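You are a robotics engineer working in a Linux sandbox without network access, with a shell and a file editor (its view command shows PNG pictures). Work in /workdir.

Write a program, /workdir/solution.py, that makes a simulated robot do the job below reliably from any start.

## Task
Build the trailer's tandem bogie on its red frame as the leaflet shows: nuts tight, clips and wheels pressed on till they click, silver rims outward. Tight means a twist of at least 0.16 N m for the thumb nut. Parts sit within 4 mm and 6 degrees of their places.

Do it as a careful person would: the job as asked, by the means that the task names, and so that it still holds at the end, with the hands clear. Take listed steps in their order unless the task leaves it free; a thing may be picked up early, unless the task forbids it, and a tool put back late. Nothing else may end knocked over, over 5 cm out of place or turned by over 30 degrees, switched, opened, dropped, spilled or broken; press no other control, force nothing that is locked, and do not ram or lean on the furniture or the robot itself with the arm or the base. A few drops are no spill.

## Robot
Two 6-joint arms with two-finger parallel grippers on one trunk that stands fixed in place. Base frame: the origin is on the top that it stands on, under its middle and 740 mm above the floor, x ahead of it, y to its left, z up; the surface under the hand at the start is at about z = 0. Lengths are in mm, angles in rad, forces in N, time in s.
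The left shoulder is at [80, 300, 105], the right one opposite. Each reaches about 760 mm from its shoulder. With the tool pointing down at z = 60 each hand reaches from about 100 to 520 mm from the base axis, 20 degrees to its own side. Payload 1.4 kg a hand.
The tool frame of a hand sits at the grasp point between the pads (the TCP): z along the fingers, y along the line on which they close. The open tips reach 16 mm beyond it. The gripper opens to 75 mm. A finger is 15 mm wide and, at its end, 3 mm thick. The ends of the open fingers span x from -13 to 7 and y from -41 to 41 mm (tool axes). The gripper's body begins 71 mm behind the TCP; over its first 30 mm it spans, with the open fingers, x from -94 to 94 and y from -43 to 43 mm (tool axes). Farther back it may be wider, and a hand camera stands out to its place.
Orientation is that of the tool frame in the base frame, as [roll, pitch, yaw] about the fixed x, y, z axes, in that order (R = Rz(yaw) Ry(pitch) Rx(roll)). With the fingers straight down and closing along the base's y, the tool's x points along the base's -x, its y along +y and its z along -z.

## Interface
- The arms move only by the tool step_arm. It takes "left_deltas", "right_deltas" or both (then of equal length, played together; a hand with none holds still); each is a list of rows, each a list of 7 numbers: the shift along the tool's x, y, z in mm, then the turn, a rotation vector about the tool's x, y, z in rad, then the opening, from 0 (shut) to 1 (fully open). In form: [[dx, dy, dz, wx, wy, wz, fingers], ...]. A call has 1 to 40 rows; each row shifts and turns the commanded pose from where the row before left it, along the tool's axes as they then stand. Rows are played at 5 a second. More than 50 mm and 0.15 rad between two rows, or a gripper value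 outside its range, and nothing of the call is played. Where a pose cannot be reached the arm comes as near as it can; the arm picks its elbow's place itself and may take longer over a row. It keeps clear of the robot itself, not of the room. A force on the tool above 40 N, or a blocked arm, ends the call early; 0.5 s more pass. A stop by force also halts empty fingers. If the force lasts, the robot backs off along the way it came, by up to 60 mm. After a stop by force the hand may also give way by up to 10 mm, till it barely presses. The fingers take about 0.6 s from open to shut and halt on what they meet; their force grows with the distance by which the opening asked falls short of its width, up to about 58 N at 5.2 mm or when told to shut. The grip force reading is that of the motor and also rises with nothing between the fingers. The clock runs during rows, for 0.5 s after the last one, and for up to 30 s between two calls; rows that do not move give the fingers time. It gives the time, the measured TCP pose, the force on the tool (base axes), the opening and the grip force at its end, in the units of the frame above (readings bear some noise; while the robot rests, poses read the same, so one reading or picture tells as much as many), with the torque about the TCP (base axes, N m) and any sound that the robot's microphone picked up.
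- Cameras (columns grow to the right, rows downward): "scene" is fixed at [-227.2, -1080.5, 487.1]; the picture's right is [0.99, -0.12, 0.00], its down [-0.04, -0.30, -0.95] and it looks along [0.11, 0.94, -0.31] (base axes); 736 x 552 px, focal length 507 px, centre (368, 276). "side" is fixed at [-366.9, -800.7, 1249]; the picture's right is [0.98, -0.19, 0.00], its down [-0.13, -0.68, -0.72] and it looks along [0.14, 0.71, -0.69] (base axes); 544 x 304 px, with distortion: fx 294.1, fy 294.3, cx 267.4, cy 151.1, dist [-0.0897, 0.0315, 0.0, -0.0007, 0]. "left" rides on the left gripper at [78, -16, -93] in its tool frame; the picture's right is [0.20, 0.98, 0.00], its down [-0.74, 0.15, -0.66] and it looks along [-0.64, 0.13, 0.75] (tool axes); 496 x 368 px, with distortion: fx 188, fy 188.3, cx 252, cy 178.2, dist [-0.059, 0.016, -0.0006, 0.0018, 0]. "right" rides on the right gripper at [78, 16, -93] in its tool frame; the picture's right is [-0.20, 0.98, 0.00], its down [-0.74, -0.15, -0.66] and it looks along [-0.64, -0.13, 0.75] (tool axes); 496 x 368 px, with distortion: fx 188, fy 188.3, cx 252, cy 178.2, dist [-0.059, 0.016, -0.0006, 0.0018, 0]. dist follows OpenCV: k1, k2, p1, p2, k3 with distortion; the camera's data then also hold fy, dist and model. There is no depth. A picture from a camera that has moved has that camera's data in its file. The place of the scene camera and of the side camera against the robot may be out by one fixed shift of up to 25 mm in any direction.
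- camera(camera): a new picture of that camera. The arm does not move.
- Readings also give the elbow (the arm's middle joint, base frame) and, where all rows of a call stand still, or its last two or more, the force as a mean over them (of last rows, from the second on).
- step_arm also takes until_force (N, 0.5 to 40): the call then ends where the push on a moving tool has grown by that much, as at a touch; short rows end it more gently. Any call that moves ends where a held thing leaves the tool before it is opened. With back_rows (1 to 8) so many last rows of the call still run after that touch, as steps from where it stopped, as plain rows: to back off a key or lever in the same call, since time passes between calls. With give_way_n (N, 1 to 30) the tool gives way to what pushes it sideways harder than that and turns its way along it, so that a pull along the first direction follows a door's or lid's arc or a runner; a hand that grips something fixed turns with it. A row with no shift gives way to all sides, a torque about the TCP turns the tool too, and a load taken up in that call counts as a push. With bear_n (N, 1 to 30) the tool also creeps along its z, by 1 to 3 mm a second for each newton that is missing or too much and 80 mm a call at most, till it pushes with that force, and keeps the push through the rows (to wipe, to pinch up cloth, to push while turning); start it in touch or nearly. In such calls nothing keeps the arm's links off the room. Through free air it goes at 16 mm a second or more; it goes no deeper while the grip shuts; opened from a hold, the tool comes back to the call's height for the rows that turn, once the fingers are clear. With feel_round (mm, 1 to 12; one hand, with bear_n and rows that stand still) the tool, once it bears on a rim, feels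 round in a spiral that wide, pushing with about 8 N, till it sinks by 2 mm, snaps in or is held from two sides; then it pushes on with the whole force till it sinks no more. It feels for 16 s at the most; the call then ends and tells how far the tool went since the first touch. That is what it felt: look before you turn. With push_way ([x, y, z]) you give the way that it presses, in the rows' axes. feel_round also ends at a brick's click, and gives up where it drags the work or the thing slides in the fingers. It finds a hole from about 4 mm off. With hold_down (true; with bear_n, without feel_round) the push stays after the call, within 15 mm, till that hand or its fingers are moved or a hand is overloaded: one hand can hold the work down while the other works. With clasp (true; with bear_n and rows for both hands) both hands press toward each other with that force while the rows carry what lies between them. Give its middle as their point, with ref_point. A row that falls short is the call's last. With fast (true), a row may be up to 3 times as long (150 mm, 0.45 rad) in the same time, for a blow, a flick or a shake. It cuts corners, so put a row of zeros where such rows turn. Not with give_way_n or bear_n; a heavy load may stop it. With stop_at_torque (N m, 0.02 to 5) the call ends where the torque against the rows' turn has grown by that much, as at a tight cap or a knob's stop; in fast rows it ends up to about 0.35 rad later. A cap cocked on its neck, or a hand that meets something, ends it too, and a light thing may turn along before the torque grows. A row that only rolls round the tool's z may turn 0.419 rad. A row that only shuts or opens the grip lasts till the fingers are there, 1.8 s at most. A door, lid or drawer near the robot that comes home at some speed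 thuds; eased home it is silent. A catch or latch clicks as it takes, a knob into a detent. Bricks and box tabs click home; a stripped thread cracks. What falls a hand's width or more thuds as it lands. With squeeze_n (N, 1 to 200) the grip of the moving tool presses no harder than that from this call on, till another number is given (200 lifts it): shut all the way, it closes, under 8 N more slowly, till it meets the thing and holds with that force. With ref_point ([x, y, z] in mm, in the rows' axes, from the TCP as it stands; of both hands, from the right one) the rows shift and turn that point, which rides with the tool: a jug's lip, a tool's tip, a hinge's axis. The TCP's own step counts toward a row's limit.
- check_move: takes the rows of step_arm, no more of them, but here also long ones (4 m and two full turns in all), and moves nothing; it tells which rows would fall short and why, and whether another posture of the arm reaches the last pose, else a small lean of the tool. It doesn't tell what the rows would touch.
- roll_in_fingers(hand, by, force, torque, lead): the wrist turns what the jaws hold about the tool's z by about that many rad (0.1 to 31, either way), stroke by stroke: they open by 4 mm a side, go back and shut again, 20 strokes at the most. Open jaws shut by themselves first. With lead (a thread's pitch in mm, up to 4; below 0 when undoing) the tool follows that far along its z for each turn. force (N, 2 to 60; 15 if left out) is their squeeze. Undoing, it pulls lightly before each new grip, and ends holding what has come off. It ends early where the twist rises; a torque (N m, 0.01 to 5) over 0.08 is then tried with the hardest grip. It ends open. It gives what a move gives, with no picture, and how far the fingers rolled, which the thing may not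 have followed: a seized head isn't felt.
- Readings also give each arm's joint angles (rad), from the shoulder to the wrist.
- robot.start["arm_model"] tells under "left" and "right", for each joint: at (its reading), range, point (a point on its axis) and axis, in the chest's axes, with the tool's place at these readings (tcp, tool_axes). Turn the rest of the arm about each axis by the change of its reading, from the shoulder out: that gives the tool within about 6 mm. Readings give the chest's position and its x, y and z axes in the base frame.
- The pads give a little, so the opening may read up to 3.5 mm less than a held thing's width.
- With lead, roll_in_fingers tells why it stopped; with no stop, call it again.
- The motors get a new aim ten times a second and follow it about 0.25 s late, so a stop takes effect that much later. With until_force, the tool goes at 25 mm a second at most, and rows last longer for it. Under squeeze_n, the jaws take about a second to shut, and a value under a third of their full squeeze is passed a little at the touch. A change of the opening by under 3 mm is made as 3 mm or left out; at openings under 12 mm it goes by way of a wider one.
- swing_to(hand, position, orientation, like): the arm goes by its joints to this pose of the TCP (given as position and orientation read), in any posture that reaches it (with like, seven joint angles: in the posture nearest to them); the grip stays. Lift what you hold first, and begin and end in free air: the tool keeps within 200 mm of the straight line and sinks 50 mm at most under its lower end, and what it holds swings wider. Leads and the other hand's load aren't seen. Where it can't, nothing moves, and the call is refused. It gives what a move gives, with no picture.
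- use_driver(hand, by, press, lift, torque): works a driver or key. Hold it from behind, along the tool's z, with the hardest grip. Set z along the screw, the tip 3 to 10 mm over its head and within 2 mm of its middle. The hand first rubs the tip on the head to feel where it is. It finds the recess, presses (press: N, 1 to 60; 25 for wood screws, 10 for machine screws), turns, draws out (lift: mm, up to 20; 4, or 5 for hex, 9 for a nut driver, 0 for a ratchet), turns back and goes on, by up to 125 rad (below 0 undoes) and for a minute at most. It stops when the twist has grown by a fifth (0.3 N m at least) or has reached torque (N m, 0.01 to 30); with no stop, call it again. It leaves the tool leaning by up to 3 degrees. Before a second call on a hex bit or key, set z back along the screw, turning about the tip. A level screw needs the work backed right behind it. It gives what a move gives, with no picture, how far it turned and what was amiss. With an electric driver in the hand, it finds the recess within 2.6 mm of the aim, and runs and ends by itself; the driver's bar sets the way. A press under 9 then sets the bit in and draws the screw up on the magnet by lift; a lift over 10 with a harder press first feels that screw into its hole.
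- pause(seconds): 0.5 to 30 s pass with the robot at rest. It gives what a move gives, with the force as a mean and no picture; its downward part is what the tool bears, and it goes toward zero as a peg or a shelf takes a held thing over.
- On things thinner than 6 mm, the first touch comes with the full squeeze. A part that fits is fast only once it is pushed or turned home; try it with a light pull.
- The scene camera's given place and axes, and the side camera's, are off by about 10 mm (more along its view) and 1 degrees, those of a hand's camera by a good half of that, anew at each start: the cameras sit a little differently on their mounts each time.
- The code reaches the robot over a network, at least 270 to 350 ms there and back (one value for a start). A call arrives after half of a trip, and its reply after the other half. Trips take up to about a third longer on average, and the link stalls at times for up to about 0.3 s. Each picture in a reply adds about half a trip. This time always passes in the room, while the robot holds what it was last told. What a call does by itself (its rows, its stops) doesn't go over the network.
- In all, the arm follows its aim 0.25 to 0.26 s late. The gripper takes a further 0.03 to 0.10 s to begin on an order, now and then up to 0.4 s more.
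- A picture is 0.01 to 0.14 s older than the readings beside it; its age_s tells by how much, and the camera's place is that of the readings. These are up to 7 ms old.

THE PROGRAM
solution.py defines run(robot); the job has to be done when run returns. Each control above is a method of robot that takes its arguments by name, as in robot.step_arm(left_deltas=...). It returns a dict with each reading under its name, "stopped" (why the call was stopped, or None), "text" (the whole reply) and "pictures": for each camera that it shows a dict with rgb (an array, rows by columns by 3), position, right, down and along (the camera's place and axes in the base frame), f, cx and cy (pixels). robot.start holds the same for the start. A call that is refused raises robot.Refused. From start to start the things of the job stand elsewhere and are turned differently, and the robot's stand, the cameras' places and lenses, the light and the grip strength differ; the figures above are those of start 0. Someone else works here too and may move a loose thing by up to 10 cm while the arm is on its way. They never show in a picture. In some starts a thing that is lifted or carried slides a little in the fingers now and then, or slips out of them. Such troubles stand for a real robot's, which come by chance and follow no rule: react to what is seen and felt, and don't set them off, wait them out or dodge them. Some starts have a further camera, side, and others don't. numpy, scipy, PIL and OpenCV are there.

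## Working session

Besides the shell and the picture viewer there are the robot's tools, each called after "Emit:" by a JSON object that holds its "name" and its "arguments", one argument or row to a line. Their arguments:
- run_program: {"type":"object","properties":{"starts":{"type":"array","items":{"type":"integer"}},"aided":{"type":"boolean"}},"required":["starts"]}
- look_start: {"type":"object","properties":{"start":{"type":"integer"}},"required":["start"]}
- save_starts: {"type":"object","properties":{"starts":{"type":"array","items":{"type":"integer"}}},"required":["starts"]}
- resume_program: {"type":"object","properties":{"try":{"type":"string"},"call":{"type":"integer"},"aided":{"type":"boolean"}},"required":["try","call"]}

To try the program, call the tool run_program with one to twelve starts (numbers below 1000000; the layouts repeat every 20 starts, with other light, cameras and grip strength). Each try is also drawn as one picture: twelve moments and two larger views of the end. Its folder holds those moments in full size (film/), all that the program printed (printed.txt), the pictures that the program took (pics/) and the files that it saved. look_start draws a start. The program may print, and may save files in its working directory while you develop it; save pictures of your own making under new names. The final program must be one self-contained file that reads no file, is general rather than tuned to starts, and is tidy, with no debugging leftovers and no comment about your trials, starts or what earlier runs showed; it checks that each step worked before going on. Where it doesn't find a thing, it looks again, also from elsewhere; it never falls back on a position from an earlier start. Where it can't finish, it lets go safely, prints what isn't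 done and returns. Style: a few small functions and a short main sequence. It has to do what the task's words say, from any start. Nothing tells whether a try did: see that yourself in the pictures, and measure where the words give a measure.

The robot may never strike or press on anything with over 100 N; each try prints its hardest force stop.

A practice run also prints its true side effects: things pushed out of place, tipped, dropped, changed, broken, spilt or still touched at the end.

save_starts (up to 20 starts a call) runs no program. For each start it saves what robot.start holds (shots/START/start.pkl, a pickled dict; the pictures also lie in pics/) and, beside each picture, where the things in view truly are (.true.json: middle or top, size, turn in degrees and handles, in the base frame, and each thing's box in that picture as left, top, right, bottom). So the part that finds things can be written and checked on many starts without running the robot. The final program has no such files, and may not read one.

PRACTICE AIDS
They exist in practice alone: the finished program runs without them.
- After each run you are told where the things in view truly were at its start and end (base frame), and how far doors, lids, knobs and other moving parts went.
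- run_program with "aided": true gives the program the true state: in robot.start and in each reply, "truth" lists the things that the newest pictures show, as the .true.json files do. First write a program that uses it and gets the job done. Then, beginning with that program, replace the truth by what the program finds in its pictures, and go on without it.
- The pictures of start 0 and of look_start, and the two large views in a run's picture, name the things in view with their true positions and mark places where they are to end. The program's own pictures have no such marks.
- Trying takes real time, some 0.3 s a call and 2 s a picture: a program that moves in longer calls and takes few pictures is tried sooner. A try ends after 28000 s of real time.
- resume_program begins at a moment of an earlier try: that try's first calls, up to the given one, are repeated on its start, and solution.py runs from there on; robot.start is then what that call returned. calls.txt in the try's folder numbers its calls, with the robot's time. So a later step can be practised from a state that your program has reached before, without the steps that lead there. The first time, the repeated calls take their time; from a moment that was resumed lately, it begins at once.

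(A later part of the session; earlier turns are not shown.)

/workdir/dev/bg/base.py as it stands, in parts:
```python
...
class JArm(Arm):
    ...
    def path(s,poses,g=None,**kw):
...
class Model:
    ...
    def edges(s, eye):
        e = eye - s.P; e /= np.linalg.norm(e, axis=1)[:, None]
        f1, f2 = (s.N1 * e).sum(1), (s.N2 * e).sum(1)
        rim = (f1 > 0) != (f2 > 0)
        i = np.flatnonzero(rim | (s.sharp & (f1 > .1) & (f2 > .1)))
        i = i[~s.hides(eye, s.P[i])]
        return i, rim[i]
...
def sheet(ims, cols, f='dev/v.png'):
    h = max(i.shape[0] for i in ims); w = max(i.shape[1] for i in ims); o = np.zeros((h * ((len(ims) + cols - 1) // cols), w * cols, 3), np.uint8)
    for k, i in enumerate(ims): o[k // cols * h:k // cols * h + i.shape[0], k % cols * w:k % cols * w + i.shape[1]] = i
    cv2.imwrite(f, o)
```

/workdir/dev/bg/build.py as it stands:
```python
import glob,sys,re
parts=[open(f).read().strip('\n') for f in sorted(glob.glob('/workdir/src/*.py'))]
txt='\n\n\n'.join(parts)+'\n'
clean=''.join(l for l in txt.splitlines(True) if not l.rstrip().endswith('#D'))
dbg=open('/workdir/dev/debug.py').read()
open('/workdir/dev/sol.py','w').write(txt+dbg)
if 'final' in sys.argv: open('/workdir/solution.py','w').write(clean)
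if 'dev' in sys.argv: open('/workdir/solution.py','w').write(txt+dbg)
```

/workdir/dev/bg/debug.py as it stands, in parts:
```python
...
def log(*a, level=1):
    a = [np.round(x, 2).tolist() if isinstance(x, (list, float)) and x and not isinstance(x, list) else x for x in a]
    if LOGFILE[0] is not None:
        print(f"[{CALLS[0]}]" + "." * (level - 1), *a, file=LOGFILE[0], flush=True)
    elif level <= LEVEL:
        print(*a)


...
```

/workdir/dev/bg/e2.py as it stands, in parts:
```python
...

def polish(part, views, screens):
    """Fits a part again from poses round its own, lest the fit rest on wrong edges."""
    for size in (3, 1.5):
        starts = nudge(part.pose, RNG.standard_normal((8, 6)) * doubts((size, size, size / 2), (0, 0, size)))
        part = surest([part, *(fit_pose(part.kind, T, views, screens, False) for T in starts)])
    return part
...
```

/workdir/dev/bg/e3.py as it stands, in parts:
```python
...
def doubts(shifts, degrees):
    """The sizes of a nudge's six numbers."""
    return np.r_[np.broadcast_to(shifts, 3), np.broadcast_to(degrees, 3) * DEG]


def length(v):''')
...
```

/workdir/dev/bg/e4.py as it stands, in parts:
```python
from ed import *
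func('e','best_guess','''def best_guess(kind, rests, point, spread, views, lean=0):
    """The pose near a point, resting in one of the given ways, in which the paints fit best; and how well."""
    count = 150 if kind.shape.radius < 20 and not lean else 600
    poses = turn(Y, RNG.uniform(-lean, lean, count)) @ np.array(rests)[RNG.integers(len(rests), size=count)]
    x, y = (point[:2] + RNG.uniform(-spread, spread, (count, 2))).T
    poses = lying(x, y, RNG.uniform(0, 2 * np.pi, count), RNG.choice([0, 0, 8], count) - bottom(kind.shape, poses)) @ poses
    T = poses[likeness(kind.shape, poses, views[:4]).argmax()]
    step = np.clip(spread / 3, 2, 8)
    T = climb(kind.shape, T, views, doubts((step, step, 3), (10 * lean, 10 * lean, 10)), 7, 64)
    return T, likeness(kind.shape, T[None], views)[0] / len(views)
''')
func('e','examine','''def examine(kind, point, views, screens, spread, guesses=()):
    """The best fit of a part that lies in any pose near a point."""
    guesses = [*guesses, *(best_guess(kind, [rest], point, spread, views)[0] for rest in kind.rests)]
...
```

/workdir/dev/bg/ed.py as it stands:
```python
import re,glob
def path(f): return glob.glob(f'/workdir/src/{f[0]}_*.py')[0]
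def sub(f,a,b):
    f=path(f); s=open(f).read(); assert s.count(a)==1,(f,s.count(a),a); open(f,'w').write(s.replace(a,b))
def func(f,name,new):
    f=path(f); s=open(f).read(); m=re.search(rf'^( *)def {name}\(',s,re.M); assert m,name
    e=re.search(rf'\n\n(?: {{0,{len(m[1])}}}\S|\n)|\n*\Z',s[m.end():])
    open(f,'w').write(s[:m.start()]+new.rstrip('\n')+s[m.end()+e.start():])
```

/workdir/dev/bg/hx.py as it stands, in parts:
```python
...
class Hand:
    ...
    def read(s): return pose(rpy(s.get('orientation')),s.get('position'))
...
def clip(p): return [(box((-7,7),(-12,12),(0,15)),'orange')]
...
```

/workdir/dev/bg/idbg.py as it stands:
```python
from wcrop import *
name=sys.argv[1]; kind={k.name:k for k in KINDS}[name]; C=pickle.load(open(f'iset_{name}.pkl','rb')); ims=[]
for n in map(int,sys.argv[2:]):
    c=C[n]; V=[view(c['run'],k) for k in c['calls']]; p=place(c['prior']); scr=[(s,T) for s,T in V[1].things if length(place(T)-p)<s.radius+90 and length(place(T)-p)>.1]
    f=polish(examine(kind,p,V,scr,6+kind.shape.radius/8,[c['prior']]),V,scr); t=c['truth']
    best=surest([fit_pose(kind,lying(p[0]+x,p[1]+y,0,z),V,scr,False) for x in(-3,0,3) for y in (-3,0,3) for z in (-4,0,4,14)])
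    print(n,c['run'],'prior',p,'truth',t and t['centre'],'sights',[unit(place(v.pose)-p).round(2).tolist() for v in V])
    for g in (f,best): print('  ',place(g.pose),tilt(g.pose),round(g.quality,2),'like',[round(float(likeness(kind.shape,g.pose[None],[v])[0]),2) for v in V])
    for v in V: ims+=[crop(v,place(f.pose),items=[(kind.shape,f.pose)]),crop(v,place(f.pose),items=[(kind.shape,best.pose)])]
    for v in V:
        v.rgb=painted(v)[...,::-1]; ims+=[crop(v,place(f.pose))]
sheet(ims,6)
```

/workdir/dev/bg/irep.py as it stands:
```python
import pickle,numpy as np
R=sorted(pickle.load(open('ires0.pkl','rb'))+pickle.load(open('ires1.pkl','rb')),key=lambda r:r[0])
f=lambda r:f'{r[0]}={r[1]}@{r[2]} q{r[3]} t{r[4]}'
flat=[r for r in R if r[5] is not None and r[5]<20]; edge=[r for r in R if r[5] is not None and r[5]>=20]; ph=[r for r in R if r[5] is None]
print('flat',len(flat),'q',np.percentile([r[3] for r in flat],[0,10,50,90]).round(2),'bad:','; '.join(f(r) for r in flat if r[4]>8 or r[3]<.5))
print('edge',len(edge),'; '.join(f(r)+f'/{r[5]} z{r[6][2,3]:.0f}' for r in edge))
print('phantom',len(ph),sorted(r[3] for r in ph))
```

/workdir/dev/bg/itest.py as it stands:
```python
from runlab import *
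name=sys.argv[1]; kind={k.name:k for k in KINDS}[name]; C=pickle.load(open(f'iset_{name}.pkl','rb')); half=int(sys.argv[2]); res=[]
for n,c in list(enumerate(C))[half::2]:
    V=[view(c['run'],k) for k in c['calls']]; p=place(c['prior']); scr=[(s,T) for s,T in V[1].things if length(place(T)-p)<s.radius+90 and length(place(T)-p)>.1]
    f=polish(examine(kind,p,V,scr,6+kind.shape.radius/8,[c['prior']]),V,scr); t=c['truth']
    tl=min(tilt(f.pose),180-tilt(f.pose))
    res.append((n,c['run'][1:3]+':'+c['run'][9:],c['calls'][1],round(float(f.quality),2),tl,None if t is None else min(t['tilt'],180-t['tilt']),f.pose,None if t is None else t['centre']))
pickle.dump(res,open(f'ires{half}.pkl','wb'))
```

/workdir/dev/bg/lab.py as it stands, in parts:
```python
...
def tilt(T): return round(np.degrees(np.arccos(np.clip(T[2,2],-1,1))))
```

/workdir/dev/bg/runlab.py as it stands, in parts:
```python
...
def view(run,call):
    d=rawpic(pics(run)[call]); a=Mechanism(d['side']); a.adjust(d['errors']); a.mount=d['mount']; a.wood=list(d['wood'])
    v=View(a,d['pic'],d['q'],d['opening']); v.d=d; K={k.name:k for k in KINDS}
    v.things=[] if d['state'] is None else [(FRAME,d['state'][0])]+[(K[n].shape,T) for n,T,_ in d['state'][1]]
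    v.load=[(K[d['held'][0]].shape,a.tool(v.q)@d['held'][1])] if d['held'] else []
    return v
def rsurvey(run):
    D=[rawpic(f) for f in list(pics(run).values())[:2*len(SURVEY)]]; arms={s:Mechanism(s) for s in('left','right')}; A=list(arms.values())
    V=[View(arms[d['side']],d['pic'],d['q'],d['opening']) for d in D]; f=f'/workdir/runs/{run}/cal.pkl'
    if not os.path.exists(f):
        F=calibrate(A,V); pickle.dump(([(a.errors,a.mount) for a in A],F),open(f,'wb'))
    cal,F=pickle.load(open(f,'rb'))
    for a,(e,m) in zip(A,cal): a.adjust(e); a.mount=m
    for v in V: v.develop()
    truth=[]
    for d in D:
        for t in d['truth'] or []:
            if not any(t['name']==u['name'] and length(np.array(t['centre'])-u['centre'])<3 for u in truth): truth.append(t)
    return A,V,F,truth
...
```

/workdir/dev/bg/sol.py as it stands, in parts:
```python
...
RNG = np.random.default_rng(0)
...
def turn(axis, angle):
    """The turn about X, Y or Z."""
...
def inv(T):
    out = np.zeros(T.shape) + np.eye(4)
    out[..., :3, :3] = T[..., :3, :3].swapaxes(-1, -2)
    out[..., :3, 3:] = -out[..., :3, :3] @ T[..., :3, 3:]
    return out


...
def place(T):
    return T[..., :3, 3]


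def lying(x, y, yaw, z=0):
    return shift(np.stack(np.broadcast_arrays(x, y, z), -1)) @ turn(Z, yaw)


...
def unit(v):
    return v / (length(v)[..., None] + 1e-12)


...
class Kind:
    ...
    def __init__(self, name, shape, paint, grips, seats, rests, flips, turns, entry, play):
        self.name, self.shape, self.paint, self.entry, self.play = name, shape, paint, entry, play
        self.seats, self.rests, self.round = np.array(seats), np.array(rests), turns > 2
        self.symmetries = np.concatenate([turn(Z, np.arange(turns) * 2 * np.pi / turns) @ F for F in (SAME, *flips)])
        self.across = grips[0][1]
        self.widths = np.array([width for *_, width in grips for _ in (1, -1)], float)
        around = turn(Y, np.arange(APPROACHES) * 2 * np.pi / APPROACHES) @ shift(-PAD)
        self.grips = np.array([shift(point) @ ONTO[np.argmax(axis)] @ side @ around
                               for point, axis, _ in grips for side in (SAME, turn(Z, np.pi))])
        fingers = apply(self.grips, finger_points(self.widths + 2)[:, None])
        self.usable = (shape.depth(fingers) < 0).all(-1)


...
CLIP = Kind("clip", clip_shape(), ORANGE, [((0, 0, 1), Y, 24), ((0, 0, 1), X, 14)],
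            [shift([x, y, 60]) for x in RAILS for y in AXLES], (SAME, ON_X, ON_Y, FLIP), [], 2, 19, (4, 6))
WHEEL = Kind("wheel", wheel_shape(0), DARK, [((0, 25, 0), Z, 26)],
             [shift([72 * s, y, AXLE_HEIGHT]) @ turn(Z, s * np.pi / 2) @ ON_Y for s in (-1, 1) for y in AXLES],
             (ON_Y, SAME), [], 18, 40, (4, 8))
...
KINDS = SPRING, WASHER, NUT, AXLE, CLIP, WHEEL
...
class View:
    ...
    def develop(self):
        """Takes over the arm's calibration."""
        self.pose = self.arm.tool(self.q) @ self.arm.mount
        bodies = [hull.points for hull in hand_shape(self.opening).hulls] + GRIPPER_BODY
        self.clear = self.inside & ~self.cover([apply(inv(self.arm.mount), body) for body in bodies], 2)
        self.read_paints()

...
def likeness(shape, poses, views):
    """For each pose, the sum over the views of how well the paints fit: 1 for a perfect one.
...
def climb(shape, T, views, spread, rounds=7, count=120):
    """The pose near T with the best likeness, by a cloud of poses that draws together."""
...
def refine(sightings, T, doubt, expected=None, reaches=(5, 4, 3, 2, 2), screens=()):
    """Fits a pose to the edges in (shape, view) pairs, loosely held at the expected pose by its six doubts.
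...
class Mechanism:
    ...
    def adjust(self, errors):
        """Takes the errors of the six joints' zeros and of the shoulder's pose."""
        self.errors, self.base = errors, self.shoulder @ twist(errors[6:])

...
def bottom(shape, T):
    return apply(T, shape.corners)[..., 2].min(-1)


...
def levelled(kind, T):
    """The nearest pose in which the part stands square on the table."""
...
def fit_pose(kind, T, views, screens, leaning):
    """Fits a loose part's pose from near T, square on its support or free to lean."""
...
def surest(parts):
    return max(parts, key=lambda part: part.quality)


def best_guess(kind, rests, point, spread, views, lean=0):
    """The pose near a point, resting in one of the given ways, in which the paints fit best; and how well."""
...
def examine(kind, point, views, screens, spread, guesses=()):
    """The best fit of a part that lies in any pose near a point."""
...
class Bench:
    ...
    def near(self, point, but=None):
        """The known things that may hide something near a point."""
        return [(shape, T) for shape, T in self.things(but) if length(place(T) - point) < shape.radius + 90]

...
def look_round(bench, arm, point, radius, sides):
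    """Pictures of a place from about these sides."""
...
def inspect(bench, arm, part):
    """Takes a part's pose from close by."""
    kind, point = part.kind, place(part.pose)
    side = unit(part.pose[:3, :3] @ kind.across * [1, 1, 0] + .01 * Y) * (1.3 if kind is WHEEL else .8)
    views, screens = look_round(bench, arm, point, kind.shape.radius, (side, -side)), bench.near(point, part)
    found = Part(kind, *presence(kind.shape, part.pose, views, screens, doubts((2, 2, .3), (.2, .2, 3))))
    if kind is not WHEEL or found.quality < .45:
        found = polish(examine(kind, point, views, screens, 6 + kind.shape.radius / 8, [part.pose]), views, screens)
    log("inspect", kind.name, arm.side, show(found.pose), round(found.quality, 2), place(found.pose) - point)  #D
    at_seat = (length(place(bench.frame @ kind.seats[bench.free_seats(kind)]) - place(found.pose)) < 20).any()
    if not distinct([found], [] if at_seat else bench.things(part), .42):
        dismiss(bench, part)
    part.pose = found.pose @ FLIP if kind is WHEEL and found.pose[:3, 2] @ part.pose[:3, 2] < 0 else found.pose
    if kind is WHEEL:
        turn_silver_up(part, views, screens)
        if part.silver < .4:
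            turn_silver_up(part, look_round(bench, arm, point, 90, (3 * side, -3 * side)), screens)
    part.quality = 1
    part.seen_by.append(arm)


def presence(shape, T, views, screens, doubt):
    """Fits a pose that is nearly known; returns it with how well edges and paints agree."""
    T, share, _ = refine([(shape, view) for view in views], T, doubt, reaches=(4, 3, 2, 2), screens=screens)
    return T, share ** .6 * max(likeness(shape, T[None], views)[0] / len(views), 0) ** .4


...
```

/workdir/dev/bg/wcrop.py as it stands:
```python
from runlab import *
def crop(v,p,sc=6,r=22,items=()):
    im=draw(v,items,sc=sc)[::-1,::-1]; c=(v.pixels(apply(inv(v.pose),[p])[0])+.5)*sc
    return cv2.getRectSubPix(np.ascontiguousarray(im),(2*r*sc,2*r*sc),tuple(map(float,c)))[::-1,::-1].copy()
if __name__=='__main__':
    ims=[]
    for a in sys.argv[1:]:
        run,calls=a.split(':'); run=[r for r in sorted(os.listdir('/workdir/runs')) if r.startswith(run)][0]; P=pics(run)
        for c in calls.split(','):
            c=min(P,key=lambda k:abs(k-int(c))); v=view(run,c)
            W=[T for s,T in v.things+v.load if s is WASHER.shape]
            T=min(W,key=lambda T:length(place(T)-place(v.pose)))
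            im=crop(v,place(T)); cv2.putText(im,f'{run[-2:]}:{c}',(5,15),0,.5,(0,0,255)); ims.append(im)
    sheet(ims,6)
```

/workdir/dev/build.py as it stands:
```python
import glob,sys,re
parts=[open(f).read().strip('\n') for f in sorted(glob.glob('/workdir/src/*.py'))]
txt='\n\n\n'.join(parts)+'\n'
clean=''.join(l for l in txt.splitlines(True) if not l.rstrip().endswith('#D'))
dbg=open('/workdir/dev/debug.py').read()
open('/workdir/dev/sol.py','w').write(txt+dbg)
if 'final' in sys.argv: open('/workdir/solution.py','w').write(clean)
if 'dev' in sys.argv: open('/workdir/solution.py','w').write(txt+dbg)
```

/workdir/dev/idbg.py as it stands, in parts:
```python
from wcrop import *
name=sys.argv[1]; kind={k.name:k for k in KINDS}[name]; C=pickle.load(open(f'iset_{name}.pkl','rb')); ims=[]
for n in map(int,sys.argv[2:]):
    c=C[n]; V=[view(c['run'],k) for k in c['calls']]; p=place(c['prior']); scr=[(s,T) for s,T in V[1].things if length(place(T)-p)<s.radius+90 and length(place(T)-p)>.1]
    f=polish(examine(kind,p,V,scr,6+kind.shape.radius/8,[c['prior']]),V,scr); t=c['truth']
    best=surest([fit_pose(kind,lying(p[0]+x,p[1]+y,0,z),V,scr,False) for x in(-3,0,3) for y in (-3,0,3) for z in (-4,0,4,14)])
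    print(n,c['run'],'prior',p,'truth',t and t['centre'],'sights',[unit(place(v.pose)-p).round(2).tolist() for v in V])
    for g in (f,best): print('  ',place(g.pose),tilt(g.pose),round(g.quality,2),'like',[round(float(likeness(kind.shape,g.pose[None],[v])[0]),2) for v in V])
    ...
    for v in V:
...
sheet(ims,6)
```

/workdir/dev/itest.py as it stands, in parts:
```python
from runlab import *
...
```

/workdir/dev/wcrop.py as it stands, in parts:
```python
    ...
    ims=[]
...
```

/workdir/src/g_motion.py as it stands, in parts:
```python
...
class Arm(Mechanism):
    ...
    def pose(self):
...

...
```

```bash
cd /workdir/dev; export OMP_NUM_THREADS=1; python build.py; python iset.py clip 040 041; python iset.py "thumb nut" 040 041; python iset.py washer 040 041; sleep 100; cat bg/c?.txt | wc -l
cat > ctest2.py <<'E'
from runlab import *
import collections
K={k.name:k for k in KINDS}; R=collections.defaultdict(list)
def vw(run,c,cal):
    v=view(run,c)
    if cal:
        e,m=cal[0][v.arm.side=='right']; v.arm.adjust(e); v.arm.mount=m; v.develop()
    return v
for name in('washer','thumb nut','clip'):
    kind=K[name]
    for c in pickle.load(open(f'iset_{name}.pkl','rb')):
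        t=c['truth']
        if t is None or t['tilt']>5 or t['centre'][2]>20 or not os.path.exists(f"/workdir/runs/{c['run']}/cal2.pkl"): continue
        old=[vw(c['run'],k,None) for k in c['calls']]; new=[vw(c['run'],k,pickle.load(open(f"/workdir/runs/{c['run']}/cal2.pkl",'rb'))) for k in c['calls']]
        F=levelled(kind,c['prior']); F[:3,3]=place(c['prior']); rays=[]
        if abs(F[2,2])<.9: continue
        for v in old:
            T,q=presence(kind.shape,climb(kind.shape,F,[v],doubts((4,4,1),(.1,.1,8))),[v],[],doubts((3,3,1),(.1,.1,5))); rays.append((unit(place(inv(v.pose)@T)),q))
        if min(q for _,q in rays)<.55: continue
        row=[]
        for V in(old,new):
            o=[place(v.pose) for v in V]; d=[v.pose[:3,:3]@r for v,(r,_) in zip(V,rays)]
            s=np.linalg.lstsq(np.c_[d[0],-d[1]],o[1]-o[0],rcond=None)[0]; a,b=o[0]+s[0]*d[0],o[1]+s[1]*d[1]
            row+=[length(a-b),(a+b)[2]/2-(t['centre'][2]+(.5 if name!='washer' else 0))]
        R[c['run']].append(row)
for r,rows in R.items():
    x=np.array(rows); print(r,len(x),'miss %.1f/%.1f -> %.1f/%.1f'%(x[:,0].mean(),x[:,0].max(),x[:,2].mean(),x[:,2].max()),' z %.1f/%.1f -> %.1f/%.1f'%(x[:,1].mean(),abs(x[:,1]).max(),x[:,3].mean(),abs(x[:,3]).max()))
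x=np.concatenate(list(R.values())); print('rms',np.sqrt((x**2).mean(0)))
E
python ctest2.py
```

```text
133 15 8
41 1 3
77 18 10
19
040_start1 8 miss 0.6/1.4 -> 0.6/1.3  z 0.5/2.7 -> 0.3/2.6
040_start10 8 miss 0.5/1.2 -> 0.5/1.0  z 0.5/1.4 -> 0.8/1.9
040_start13 15 miss 0.7/1.9 -> 0.6/1.6  z -2.7/18.9 -> -1.5/20.6
040_start16 8 miss 0.6/1.7 -> 0.6/1.9  z 2.4/133.0 -> 2.9/135.2
040_start18 8 miss 0.5/0.8 -> 0.4/0.9  z -0.3/1.9 -> -0.6/1.2
040_start19 10 miss 0.4/0.9 -> 0.4/0.8  z 0.1/0.7 -> 0.5/1.3
040_start3 11 miss 0.5/1.6 -> 0.5/1.3  z -0.3/2.4 -> -0.6/2.6
040_start4 7 miss 0.5/1.1 -> 0.4/0.9  z -0.9/2.2 -> 0.0/2.0
040_start6 7 miss 0.9/3.1 -> 0.8/3.2  z -0.8/2.4 -> -0.1/1.6
040_start7 9 miss 0.6/1.1 -> 0.5/0.8  z -1.3/2.4 -> -0.5/1.3
041_start20 8 miss 0.6/1.3 -> 0.7/1.4  z -2.2/4.2 -> -2.0/3.9
041_start22 3 miss 1.2/1.9 -> 0.6/1.0  z -6.9/8.2 -> -2.5/2.9
041_start25 11 miss 0.7/1.9 -> 0.6/1.8  z 0.6/11.4 -> 0.5/10.8
041_start28 10 miss 0.6/1.3 -> 0.6/1.3  z -0.4/2.4 -> -0.6/3.6
041_start29 9 miss 0.6/1.6 -> 0.6/1.3  z -0.2/2.1 -> 0.1/1.7
041_start31 10 miss 0.4/1.0 -> 0.4/1.0  z -0.5/2.5 -> -0.2/1.8
041_start32 9 miss 0.7/1.7 -> 0.8/1.9  z -0.4/2.9 -> -0.0/2.3
041_start34 5 miss 0.8/1.6 -> 0.5/1.2  z -1.1/3.3 -> -0.7/3.0
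041_start35 8 miss 0.3/0.6 -> 0.3/0.8  z -0.0/1.6 -> -0.5/2.0
041_start37 3 miss 0.4/0.6 -> 0.4/0.7  z -1.6/2.5 -> -1.1/1.2
rms [ 0.78 13.25  0.72 13.4 ]
```

```bash
cd /workdir/dev; export OMP_NUM_THREADS=1; python - <<'E'
s=open('itest.py').read()
s=s.replace("V=[view(c['run'],k) for k in c['calls']];","V=[view2(c['run'],k) for k in c['calls']]; c['prior']=V[1].pose@inv(view(c['run'],c['calls'][1]).pose)@c['prior'];")
s=s.replace("tl=min(tilt(f.pose),180-tilt(f.pose))","tl=min(tilt(f.pose),180-tilt(f.pose)) if kind.round else tilt(f.pose)").replace("min(t['tilt'],180-t['tilt'])","min(t['tilt'],180-t['tilt']) if kind.round else t['tilt']")
open('itest.py','w').write(s)
s=open('idbg.py').read()
s=s.replace("V=[view(c['run'],k) for k in c['calls']];","V=[view2(c['run'],k) for k in c['calls']]; c['prior']=V[1].pose@inv(view(c['run'],c['calls'][1]).pose)@c['prior'];")
open('idbg.py','w').write(s)
s=open('runlab.py').read()
s=s.replace("def rsurvey(run):","""def view2(run,c):
    v=view(run,c); f=f'/workdir/runs/{run}/cal2.pkl'
    if os.path.exists(f):
        old=v.pose; e,m=pickle.load(open(f,'rb'))[0][v.arm.side=='right']; v.arm.adjust(e); v.arm.mount=m; v.develop()
        v.things=[(s,v.pose@inv(old)@T) for s,T in v.things]
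    return v
def rsurvey(run):""")
open('runlab.py','w').write(s)
E
sed -i 's/>.1\]/>6]/' itest.py idbg.py
(python itest.py clip 0 & python itest.py clip 1; wait); python irep.py
```

```text
flat 103 q [0.59 0.72 0.8  0.86] bad: 
edge 15 12=40:10@866 q0.68 t0/29 z64; 13=40:10@881 q0.66 t22/29 z30; 15=40:10@964 q0.68 t0/29 z26; 16=40:10@985 q0.54 t24/29 z29; 17=40:10@998 q0.56 t28/29 z20; 18=40:10@1005 q0.54 t0/29 z29; 19=40:10@1028 q0.62 t180/180 z9; 20=40:10@1048 q0.67 t180/180 z10; 21=40:10@1076 q0.65 t6/180 z8; 22=40:10@1101 q0.74 t180/180 z7; 23=40:10@1125 q0.71 t5/180 z8; 24=40:10@1149 q0.73 t180/180 z7; 25=40:10@1173 q0.73 t180/180 z7; 118=41:34@1158 q0.56 t90/90 z7; 120=41:34@1267 q0.68 t0/90 z8
phantom 15 [0.1, 0.52, 0.63, 0.72, 0.72, 0.77, 0.79, 0.81, 0.81, 0.82, 0.84, 0.84, 0.84, 0.84, 0.85]
```

```bash
cd /workdir/dev; export OMP_NUM_THREADS=1; python idbg.py clip 120 118 21 23
```

```text
120 041_start34 prior [490.19 300.65   6.06] truth [497.0, 294.0, 7.0] sights [[0.14, -0.15, 0.98], [-0.66, -0.09, 0.75]]
   [489.49 301.3    7.94] 0 0.66 like [0.57, 0.67]
   [493.04 298.05   4.91] 0 0.38 like [0.22, 0.37]
118 041_start34 prior [480.14 282.33  20.01] truth [497.0, 294.0, 7.0] sights [[-0.53, -0.42, 0.74], [0.13, -0.16, 0.98]]
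   [489.58 301.08   8.68] 105 0.41 like [0.59, 0.52]
   [476.77 278.67  -0.27] 0 0.02 like [0.0, 0.0]
21 040_start10 prior [405.85  15.02  10.67] truth [412.0, 21.0, 7.0] sights [[0.06, -0.12, 0.99], [-0.78, 0.08, 0.62]]
   [407.12  13.85   6.36] 180 0.66 like [0.65, 0.8]
   [408.32  15.31   4.74] 0 0.38 like [0.33, 0.34]
23 040_start10 prior [407.46  13.7    7.05] truth [412.0, 21.0, 7.0] sights [[0.06, -0.13, 0.99], [-0.71, 0.26, 0.66]]
   [405.61  14.07   8.9 ] 5 0.71 like [0.69, 0.7]
   [407.37  16.49   4.47] 0 0.36 like [0.41, 0.25]
```

View /workdir/dev/v.png

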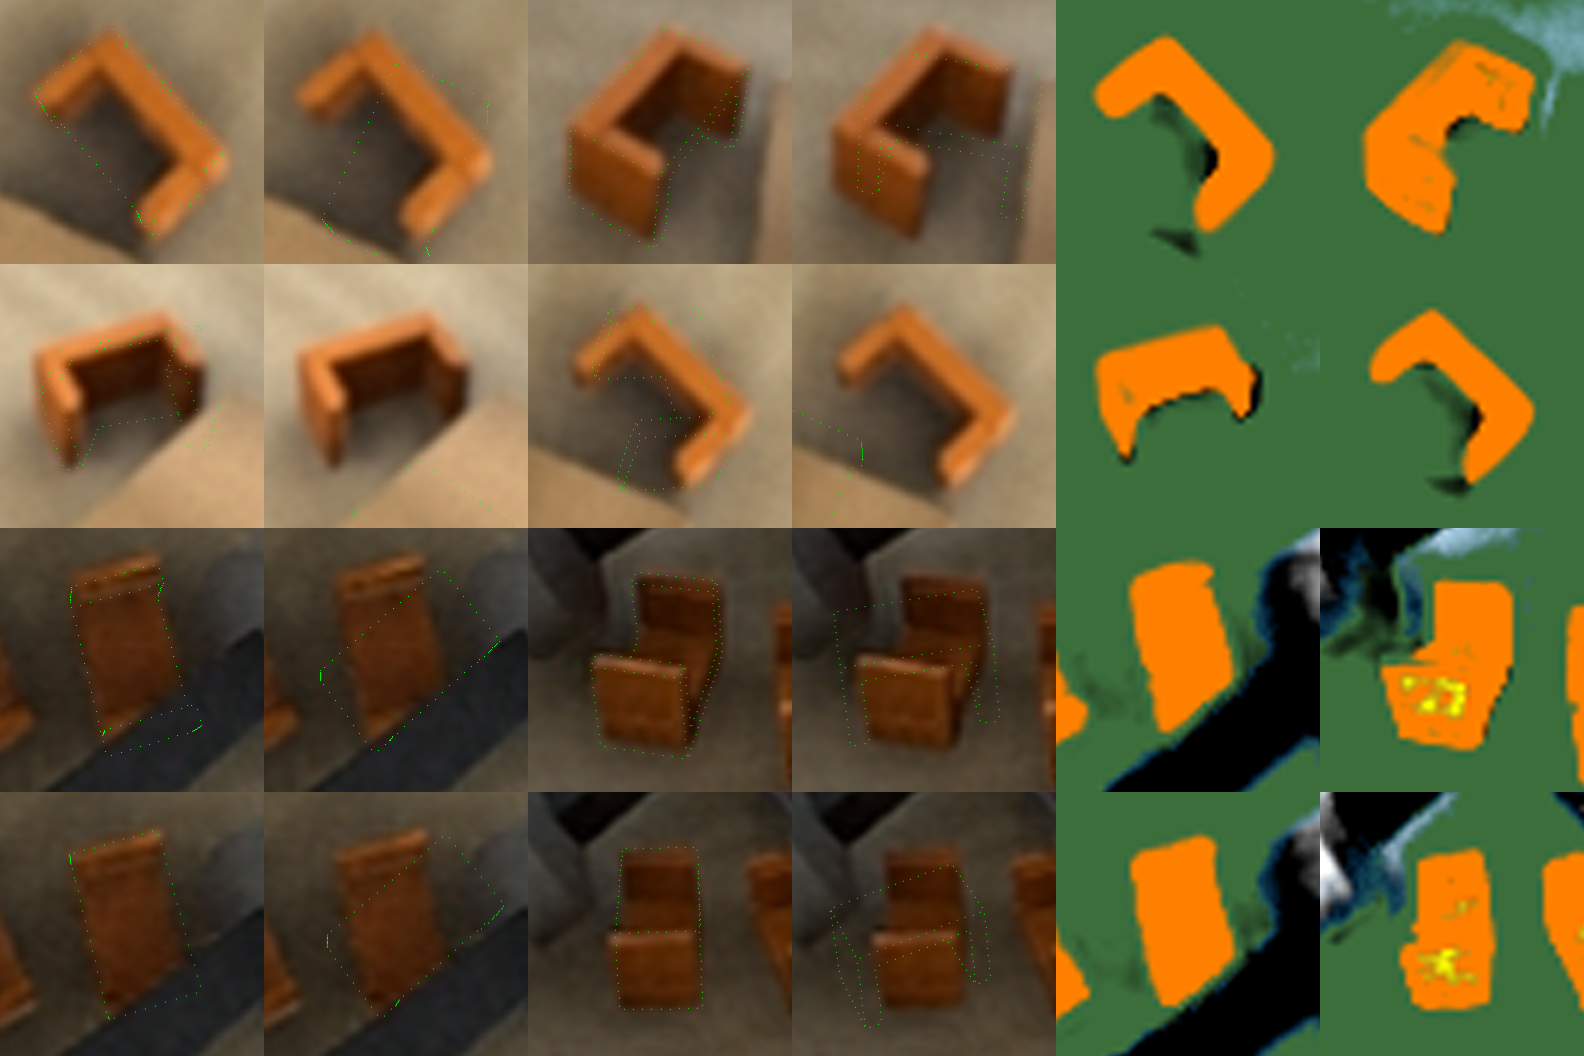

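```bash
cd /workdir/dev; export OMP_NUM_THREADS=1; cat > p4.py <<'E'
from ed import *
func('e','best_guess','''def best_guess(kind, rests, point, spread, views, lean=0):
    """The pose near a point or on the table under it, resting in a given way, in which the paints fit best; and how well."""
    count = 200 if kind.shape.radius < 20 and not lean else 600
    poses = turn(Y, RNG.uniform(-lean, lean, count)) @ np.array(rests)[RNG.integers(len(rests), size=count)]
    x, y, z = (point + RNG.uniform(-spread, spread, (count, 3)) * [1, 1, .5]).T
    floor = -bottom(kind.shape, poses)
    z = np.where(np.arange(count) % 2, z.clip(floor - 4), floor + RNG.choice([0, 0, 8], count))
    poses = lying(x, y, RNG.uniform(0, 2 * np.pi, count), z) @ poses
    T = poses[likeness(kind.shape, poses, views[:4]).argmax()]
    step = np.clip(spread / 3, 1.2, 8)
    T = climb(kind.shape, T, views, doubts((step, step, min(step, 3)), (10 * lean, 10 * lean, 10)), 7, 64)
    return T, likeness(kind.shape, T[None], views)[0] / len(views)
''')
sub('e','''def polish(part, views, screens):
    """Fits a part again from poses round its own, lest the fit rest on wrong edges."""
''','''def polish(part, views, screens):
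    """Fits a part again, turned about its middle and then from poses round its own, lest the fit rest on wrong edges."""
    for _ in range(2):
        part = surest([part, examine(part.kind, place(part.pose), views, screens, part.kind.shape.radius / 6)])
''')
sub('b','''        self.across = grips[0][1]
''','')
sub('j','''    side = unit(part.pose[:3, :3] @ kind.across * [1, 1, 0] + .01 * Y) * (1.3 if kind is WHEEL else .8)
    views, screens = look_round(bench, arm, point, kind.shape.radius, (side, -side)), bench.near(point, part)
''','''    side = unit(part.pose[:3, 2 if kind is WHEEL else 0] * [1, 1, 0] + .01 * Y) * (1.3 if kind is WHEEL else .8)
    sides = [side, -side] + [np.cross(Z, side) * np.sign(np.cross(side, Z) @ point)] * (kind.shape.radius < 20)
    views, screens = look_round(bench, arm, point, kind.shape.radius, sides), bench.near(point, part)
''')
E
python p4.py; python build.py; (python itest.py clip 0 & python itest.py clip 1; wait); python irep.py;  (python itest.py washer 0 & python itest.py washer 1; wait); python irep.py; (python htest.py 0 & python htest.py 1; wait); cat > hrep.py <<'E'
import pickle,numpy as np
np.set_printoptions(precision=2,suppress=True,linewidth=200)
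R=pickle.load(open('hres0.pkl','rb'))+pickle.load(open('hres1.pkl','rb'))
for name in('washer','thumb nut','clip'):
    good=[];bad=[]
    for run,c,n,tt,rows in R:
        if n!=name: continue
        err=abs(rows[:,1]-tt) if n=='clip' else np.minimum(abs(rows[:,1]-tt),abs(180-rows[:,1]-tt))
        q=rows[:,2]**.6*rows[:,3].clip(.01)**.4 if n!='washer' else rows[:,2]
        if err[0]<20:
            o=q[1:][err[1:]>25]; good.append((round(float(o.max()-q[0]),2) if len(o) else -1,run[1:3]+':'+run[9:],c))
        else: bad.append((run,c,'q0 %.2f'%q[0],'best right %.2f'%q[err<20].max(initial=0),'best wrong %.2f'%q[err>25].max()))
    print(name,len(good),np.percentile([g[0] for g in good],[10,50,90]),sorted(good)[-6:]); [print('  ',b) for b in bad]
E
python hrep.py
```

```text
flat 103 q [0.59 0.74 0.79 0.86] bad: 37=40:16@795 q0.77 t11; 80=41:25@707 q0.67 t10
edge 15 12=40:10@866 q0.68 t0/29 z65; 13=40:10@881 q0.67 t23/29 z31; 15=40:10@964 q0.6 t180/29 z32; 16=40:10@985 q0.54 t0/29 z30; 17=40:10@998 q0.57 t0/29 z26; 18=40:10@1005 q0.61 t29/29 z30; 19=40:10@1028 q0.63 t180/180 z9; 20=40:10@1048 q0.69 t180/180 z10; 21=40:10@1076 q0.66 t6/180 z7; 22=40:10@1101 q0.73 t180/180 z7; 23=40:10@1125 q0.71 t5/180 z8; 24=40:10@1149 q0.73 t9/180 z8; 25=40:10@1173 q0.73 t180/180 z7; 118=41:34@1158 q0.59 t71/90 z6; 120=41:34@1267 q0.66 t0/90 z8
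phantom 15 [0.12, 0.53, 0.63, 0.65, 0.71, 0.76, 0.79, 0.81, 0.81, 0.82, 0.84, 0.85, 0.85, 0.85, 0.85]
flat 49 q [0.7  0.72 0.79 0.84] bad: 
edge 10 35=41:22@299 q0.7 t90/90 z60; 64=41:34@259 q0.8 t90/90 z9; 65=41:34@277 q0.82 t90/90 z8; 66=41:34@293 q0.81 t90/90 z9; 67=41:34@310 q0.78 t90/90 z9; 68=41:34@327 q0.77 t90/90 z9; 69=41:34@344 q0.76 t90/90 z8; 70=41:34@368 q0.72 t90/90 z8; 71=41:34@377 q0.74 t90/90 z9; 72=41:34@395 q0.75 t90/90 z8
phantom 18 [0.05, 0.06, 0.19, 0.25, 0.31, 0.31, 0.32, 0.33, 0.38, 0.39, 0.43, 0.43, 0.44, 0.48, 0.59, 0.59, 0.59, 0.8]
washer 55 [-0.22 -0.12 -0.04] [(-0.04, '34:17', 163), (-0.04, '34:8', 188), (-0.02, '34:8', 145), (-0.01, '40:13', 283), (-0.01, '41:28', 190), (0.02, '40:6', 339)]
   ('041_start34', 468, 'q0 0.65', 'best right 0.73', 'best wrong 0.65')
   ('041_start22', 268, 'q0 0.66', 'best right 0.69', 'best wrong 0.67')
   ('041_start34', 416, 'q0 0.62', 'best right 0.71', 'best wrong 0.62')
   ('041_start34', 549, 'q0 0.54', 'best right 0.64', 'best wrong 0.66')
thumb nut 51 [-0.28 -0.2  -0.11] [(-0.11, '40:7', 441), (-0.1, '40:3', 368), (-0.09, '41:25', 240), (-0.09, '41:32', 270), (-0.09, '41:35', 430), (-0.08, '34:15', 329)]
   ('034_start15', 497, 'q0 0.33', 'best right 0.56', 'best wrong 0.33')
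clip 111 [-0.07  0.02  0.1 ] [(0.14, '41:31', 1244), (0.16, '40:10', 897), (0.18, '40:3', 834), (0.18, '41:28', 1207), (0.2, '40:6', 972), (0.35, '40:16', 814)]
   ('041_start25', 867, 'q0 0.49', 'best right 0.70', 'best wrong 0.51')
   ('041_start34', 1283, 'q0 0.43', 'best right 0.56', 'best wrong 0.48')
   ('041_start34', 1395, 'q0 0.51', 'best right 0.57', 'best wrong 0.54')
   ('041_start34', 1399, 'q0 0.13', 'best right 0.23', 'best wrong 0.36')
   ('041_start34', 1323, 'q0 0.43', 'best right 0.37', 'best wrong 0.54')
   ('041_start34', 1397, 'q0 0.41', 'best right 0.58', 'best wrong 0.55')
```

```bash
cd /workdir/dev; export OMP_NUM_THREADS=1; cat > cdbg.py <<'E'
from wcrop import *
kind=CLIP; C=pickle.load(open('iset_clip.pkl','rb')); ims=[]
for n,rest in ((120,1),(118,1),(23,3),(24,3)):
    c=C[n]; V=[view2(c['run'],k) for k in c['calls']]; p=np.array([489.5,301,7]) if n>100 else np.array([406,14,7.5])
    G=[best_guess(kind,[kind.rests[rest]],p,2,V) for _ in range(6)]; T=max(G,key=lambda g:g[1])[0]
    f=fit_pose(kind,T,V,[],False); print(n,[round(float(g[1]),2) for g in G],place(f.pose),round(f.quality,2),refine([(kind.shape,v) for v in V],f.pose,doubts(.1,.1),reaches=(2,))[1],likeness(kind.shape,f.pose[None],V)/2)
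    for v in V: ims+=[crop(v,place(f.pose),sc=9,items=[(kind.shape,f.pose)])]
sheet(ims,4)
E
python cdbg.py
```

```text
120 [0.73, 0.73, 0.73, 0.73, 0.73, 0.73] [489.   300.94   6.39] 0.55 0.5475651525438584 [0.7]
118 [0.71, 0.7, 0.71, 0.71, 0.71, 0.7] [489.19 301.15   6.63] 0.55 0.5555129973061234 [0.68]
23 [0.76, 0.76, 0.75, 0.76, 0.76, 0.75] [407.04  13.8    6.74] 0.66 0.7092165170481518 [0.75]
24 [0.74, 0.74, 0.75, 0.75, 0.75, 0.74] [406.29  13.76   7.78] 0.67 0.7268714612395694 [0.7]
```

View /workdir/dev/v.png

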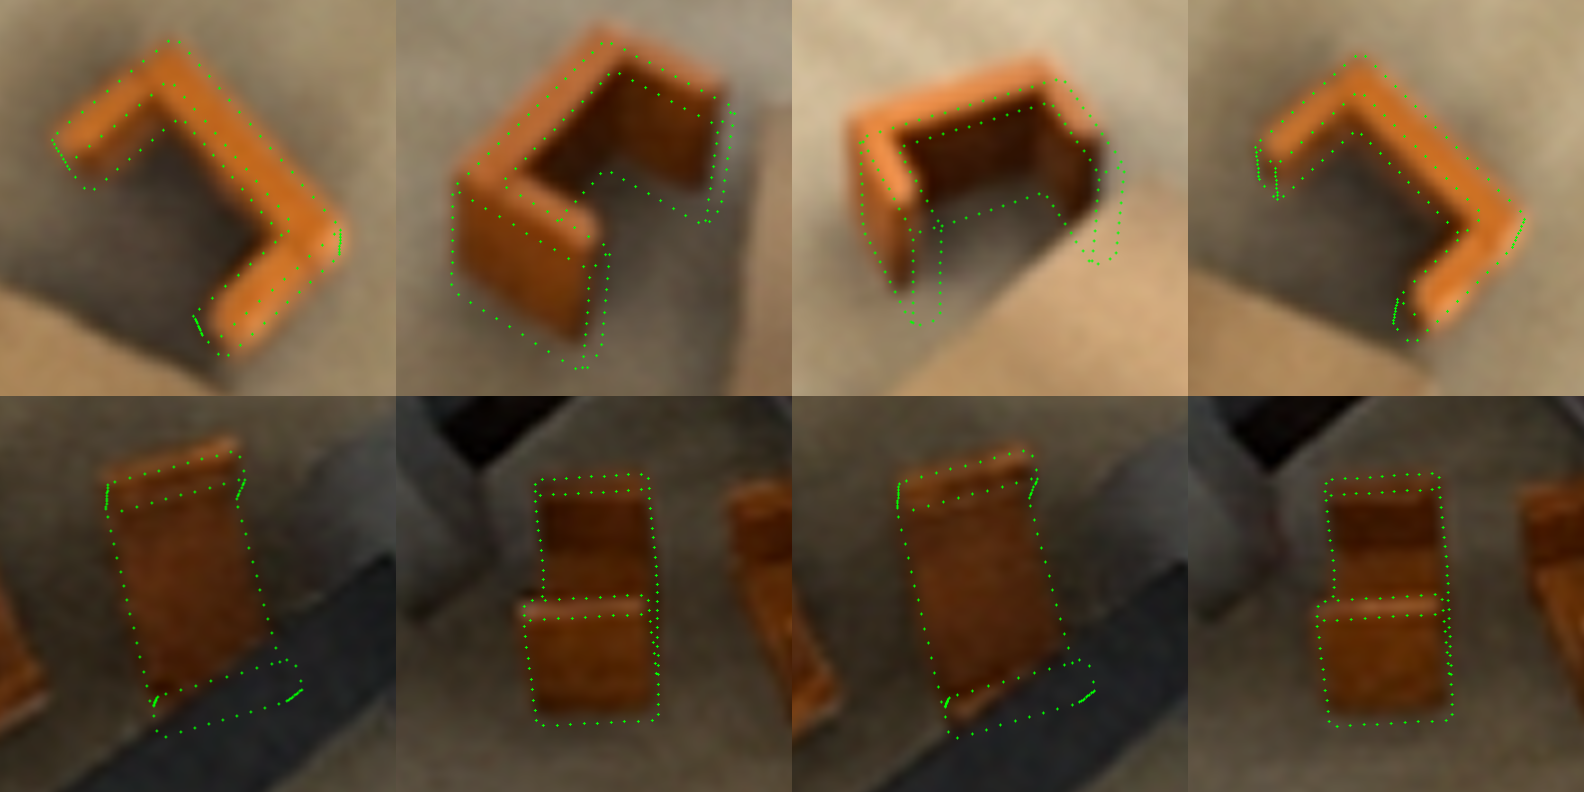

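```bash
cd /workdir/dev; export OMP_NUM_THREADS=1; python iset.py clip 034 040 041; cat > cmar.py <<'E'
from runlab import *
kind=CLIP; C=pickle.load(open('iset_clip.pkl','rb')); res=[]
for n,c in list(enumerate(C))[int(sys.argv[1])::2]:
    t=c['truth']
    if t is None or t['centre'][2]>20 or min(abs(t['tilt']-a) for a in(0,90,180))>5: continue
    V=[view2(c['run'],k) for k in c['calls']]; c['prior']=V[1].pose@inv(view(c['run'],c['calls'][1]).pose)@c['prior']; p=place(c['prior'])
    scr=[(s,T) for s,T in V[1].things if 6<length(place(T)-p)<s.radius+90]
    f=polish(examine(kind,p,V,scr,6+kind.shape.radius/8,[c['prior']]),V,scr); rows=[]
    for rest in kind.rests:
        T=max([best_guess(kind,[rest],place(f.pose),2,V) for _ in range(2)],key=lambda g:g[1])[0]; g=fit_pose(kind,T,V,scr,False)
        joint=refine([(kind.shape,v) for v in V],g.pose,doubts(.1,.1),reaches=(2,),screens=scr)[1],likeness(kind.shape,g.pose[None],V)[0]/2,likeness(kind.shape,T[None],V)[0]/2
        own=[]
        for v in V:
            S=climb(kind.shape,T,[v],doubts(.8,(.1,.1,1)),4,48); l=likeness(kind.shape,S[None],[v])[0]
            S,s,_=refine([(kind.shape,v)],S,doubts(1,(.1,.1,2)),reaches=(3,2,2),screens=scr); own.append((s,likeness(kind.shape,S[None],[v])[0],l))
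        rows.append((tilt(T),*joint,*np.mean(own,0)))
    res.append((n,t['tilt'],np.array(rows)))
pickle.dump(res,open(f'cmar{sys.argv[1]}.pkl','wb'))
E
(python cmar.py 0 & python cmar.py 1; wait); cat > cmar2.py <<'E'
import pickle,numpy as np
np.set_printoptions(precision=2,suppress=True,linewidth=200)
R=pickle.load(open('cmar0.pkl','rb'))+pickle.load(open('cmar1.pkl','rb'))
for nm,(a,b) in dict(joint=(1,2),jointclimb=(1,3),own=(4,5),ownclimb=(4,6)).items():
  for w in(.4,.6,.8,1):
    M={0:[],90:[],180:[]}
    for n,tt,rows in R:
        tt=int(round(tt/90)*90); q=rows[:,a]**(1-w)*rows[:,b].clip(.01)**w; k={0:0,90:1,180:3}[tt]
        M[tt].append(np.log(q[k]/np.delete(q,k).max()))
    print(nm,w,'up',np.sort(M[0])[:4],np.median(M[0]).round(2),'side',np.sort(M[90]),'flip',np.sort(M[180]))
E
python cmar2.py
```

```text
156 18 8
joint 0.4 up [-0.13  0.05  0.09  0.1 ] 0.24 side [-0.11  0.2 ] flip [0.07 0.07 0.1  0.11 0.11 0.3  0.35]
joint 0.6 up [0.01 0.02 0.05 0.05] 0.17 side [-0.04  0.18] flip [0.07 0.09 0.1  0.1  0.11 0.24 0.29]
joint 0.8 up [-0.01 -0.01 -0.01 -0.01] 0.11 side [0.03 0.16] flip [0.07 0.09 0.1  0.11 0.11 0.18 0.23]
joint 1 up [-0.09 -0.08 -0.07 -0.06] 0.05 side [0.1  0.13] flip [0.01 0.05 0.06 0.08 0.13 0.13 0.17]
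jointclimb 0.4 up [-0.16  0.05  0.09  0.11] 0.24 side [-0.11  0.19] flip [0.05 0.09 0.09 0.1  0.11 0.3  0.35]
jointclimb 0.6 up [-0.02  0.02  0.06  0.06] 0.17 side [-0.04  0.17] flip [0.06 0.08 0.09 0.09 0.1  0.25 0.29]
jointclimb 0.8 up [-0.01 -0.01  0.    0.01] 0.1 side [0.03 0.14] flip [0.06 0.07 0.08 0.09 0.09 0.19 0.23]
jointclimb 1 up [-0.08 -0.07 -0.06 -0.05] 0.02 side [0.1  0.12] flip [0.03 0.05 0.06 0.06 0.07 0.14 0.18]
own 0.4 up [0.   0.09 0.1  0.11] 0.24 side [0.01 0.05] flip [0.1  0.13 0.16 0.18 0.21 0.23 0.25]
own 0.6 up [0.04 0.05 0.05 0.06] 0.17 side [0.05 0.07] flip [0.08 0.11 0.14 0.16 0.18 0.2  0.21]
own 0.8 up [-0.04 -0.    0.01  0.02] 0.09 side [0.09 0.09] flip [0.06 0.09 0.11 0.12 0.14 0.15 0.19]
own 1 up [-0.12 -0.08 -0.07 -0.07] 0.02 side [0.1  0.12] flip [0.01 0.06 0.06 0.06 0.1  0.11 0.14]
ownclimb 0.4 up [0.03 0.09 0.1  0.1 ] 0.25 side [0.01 0.05] flip [0.11 0.14 0.15 0.17 0.2  0.21 0.24]
ownclimb 0.6 up [0.05 0.06 0.07 0.07] 0.18 side [0.04 0.07] flip [0.11 0.11 0.11 0.14 0.16 0.18 0.19]
ownclimb 0.8 up [0.01 0.01 0.02 0.02] 0.1 side [0.08 0.09] flip [0.08 0.09 0.1  0.1  0.12 0.13 0.16]
ownclimb 1 up [-0.07 -0.06 -0.06 -0.05] 0.02 side [0.11 0.11] flip [0.04 0.05 0.06 0.07 0.08 0.09 0.13]
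```

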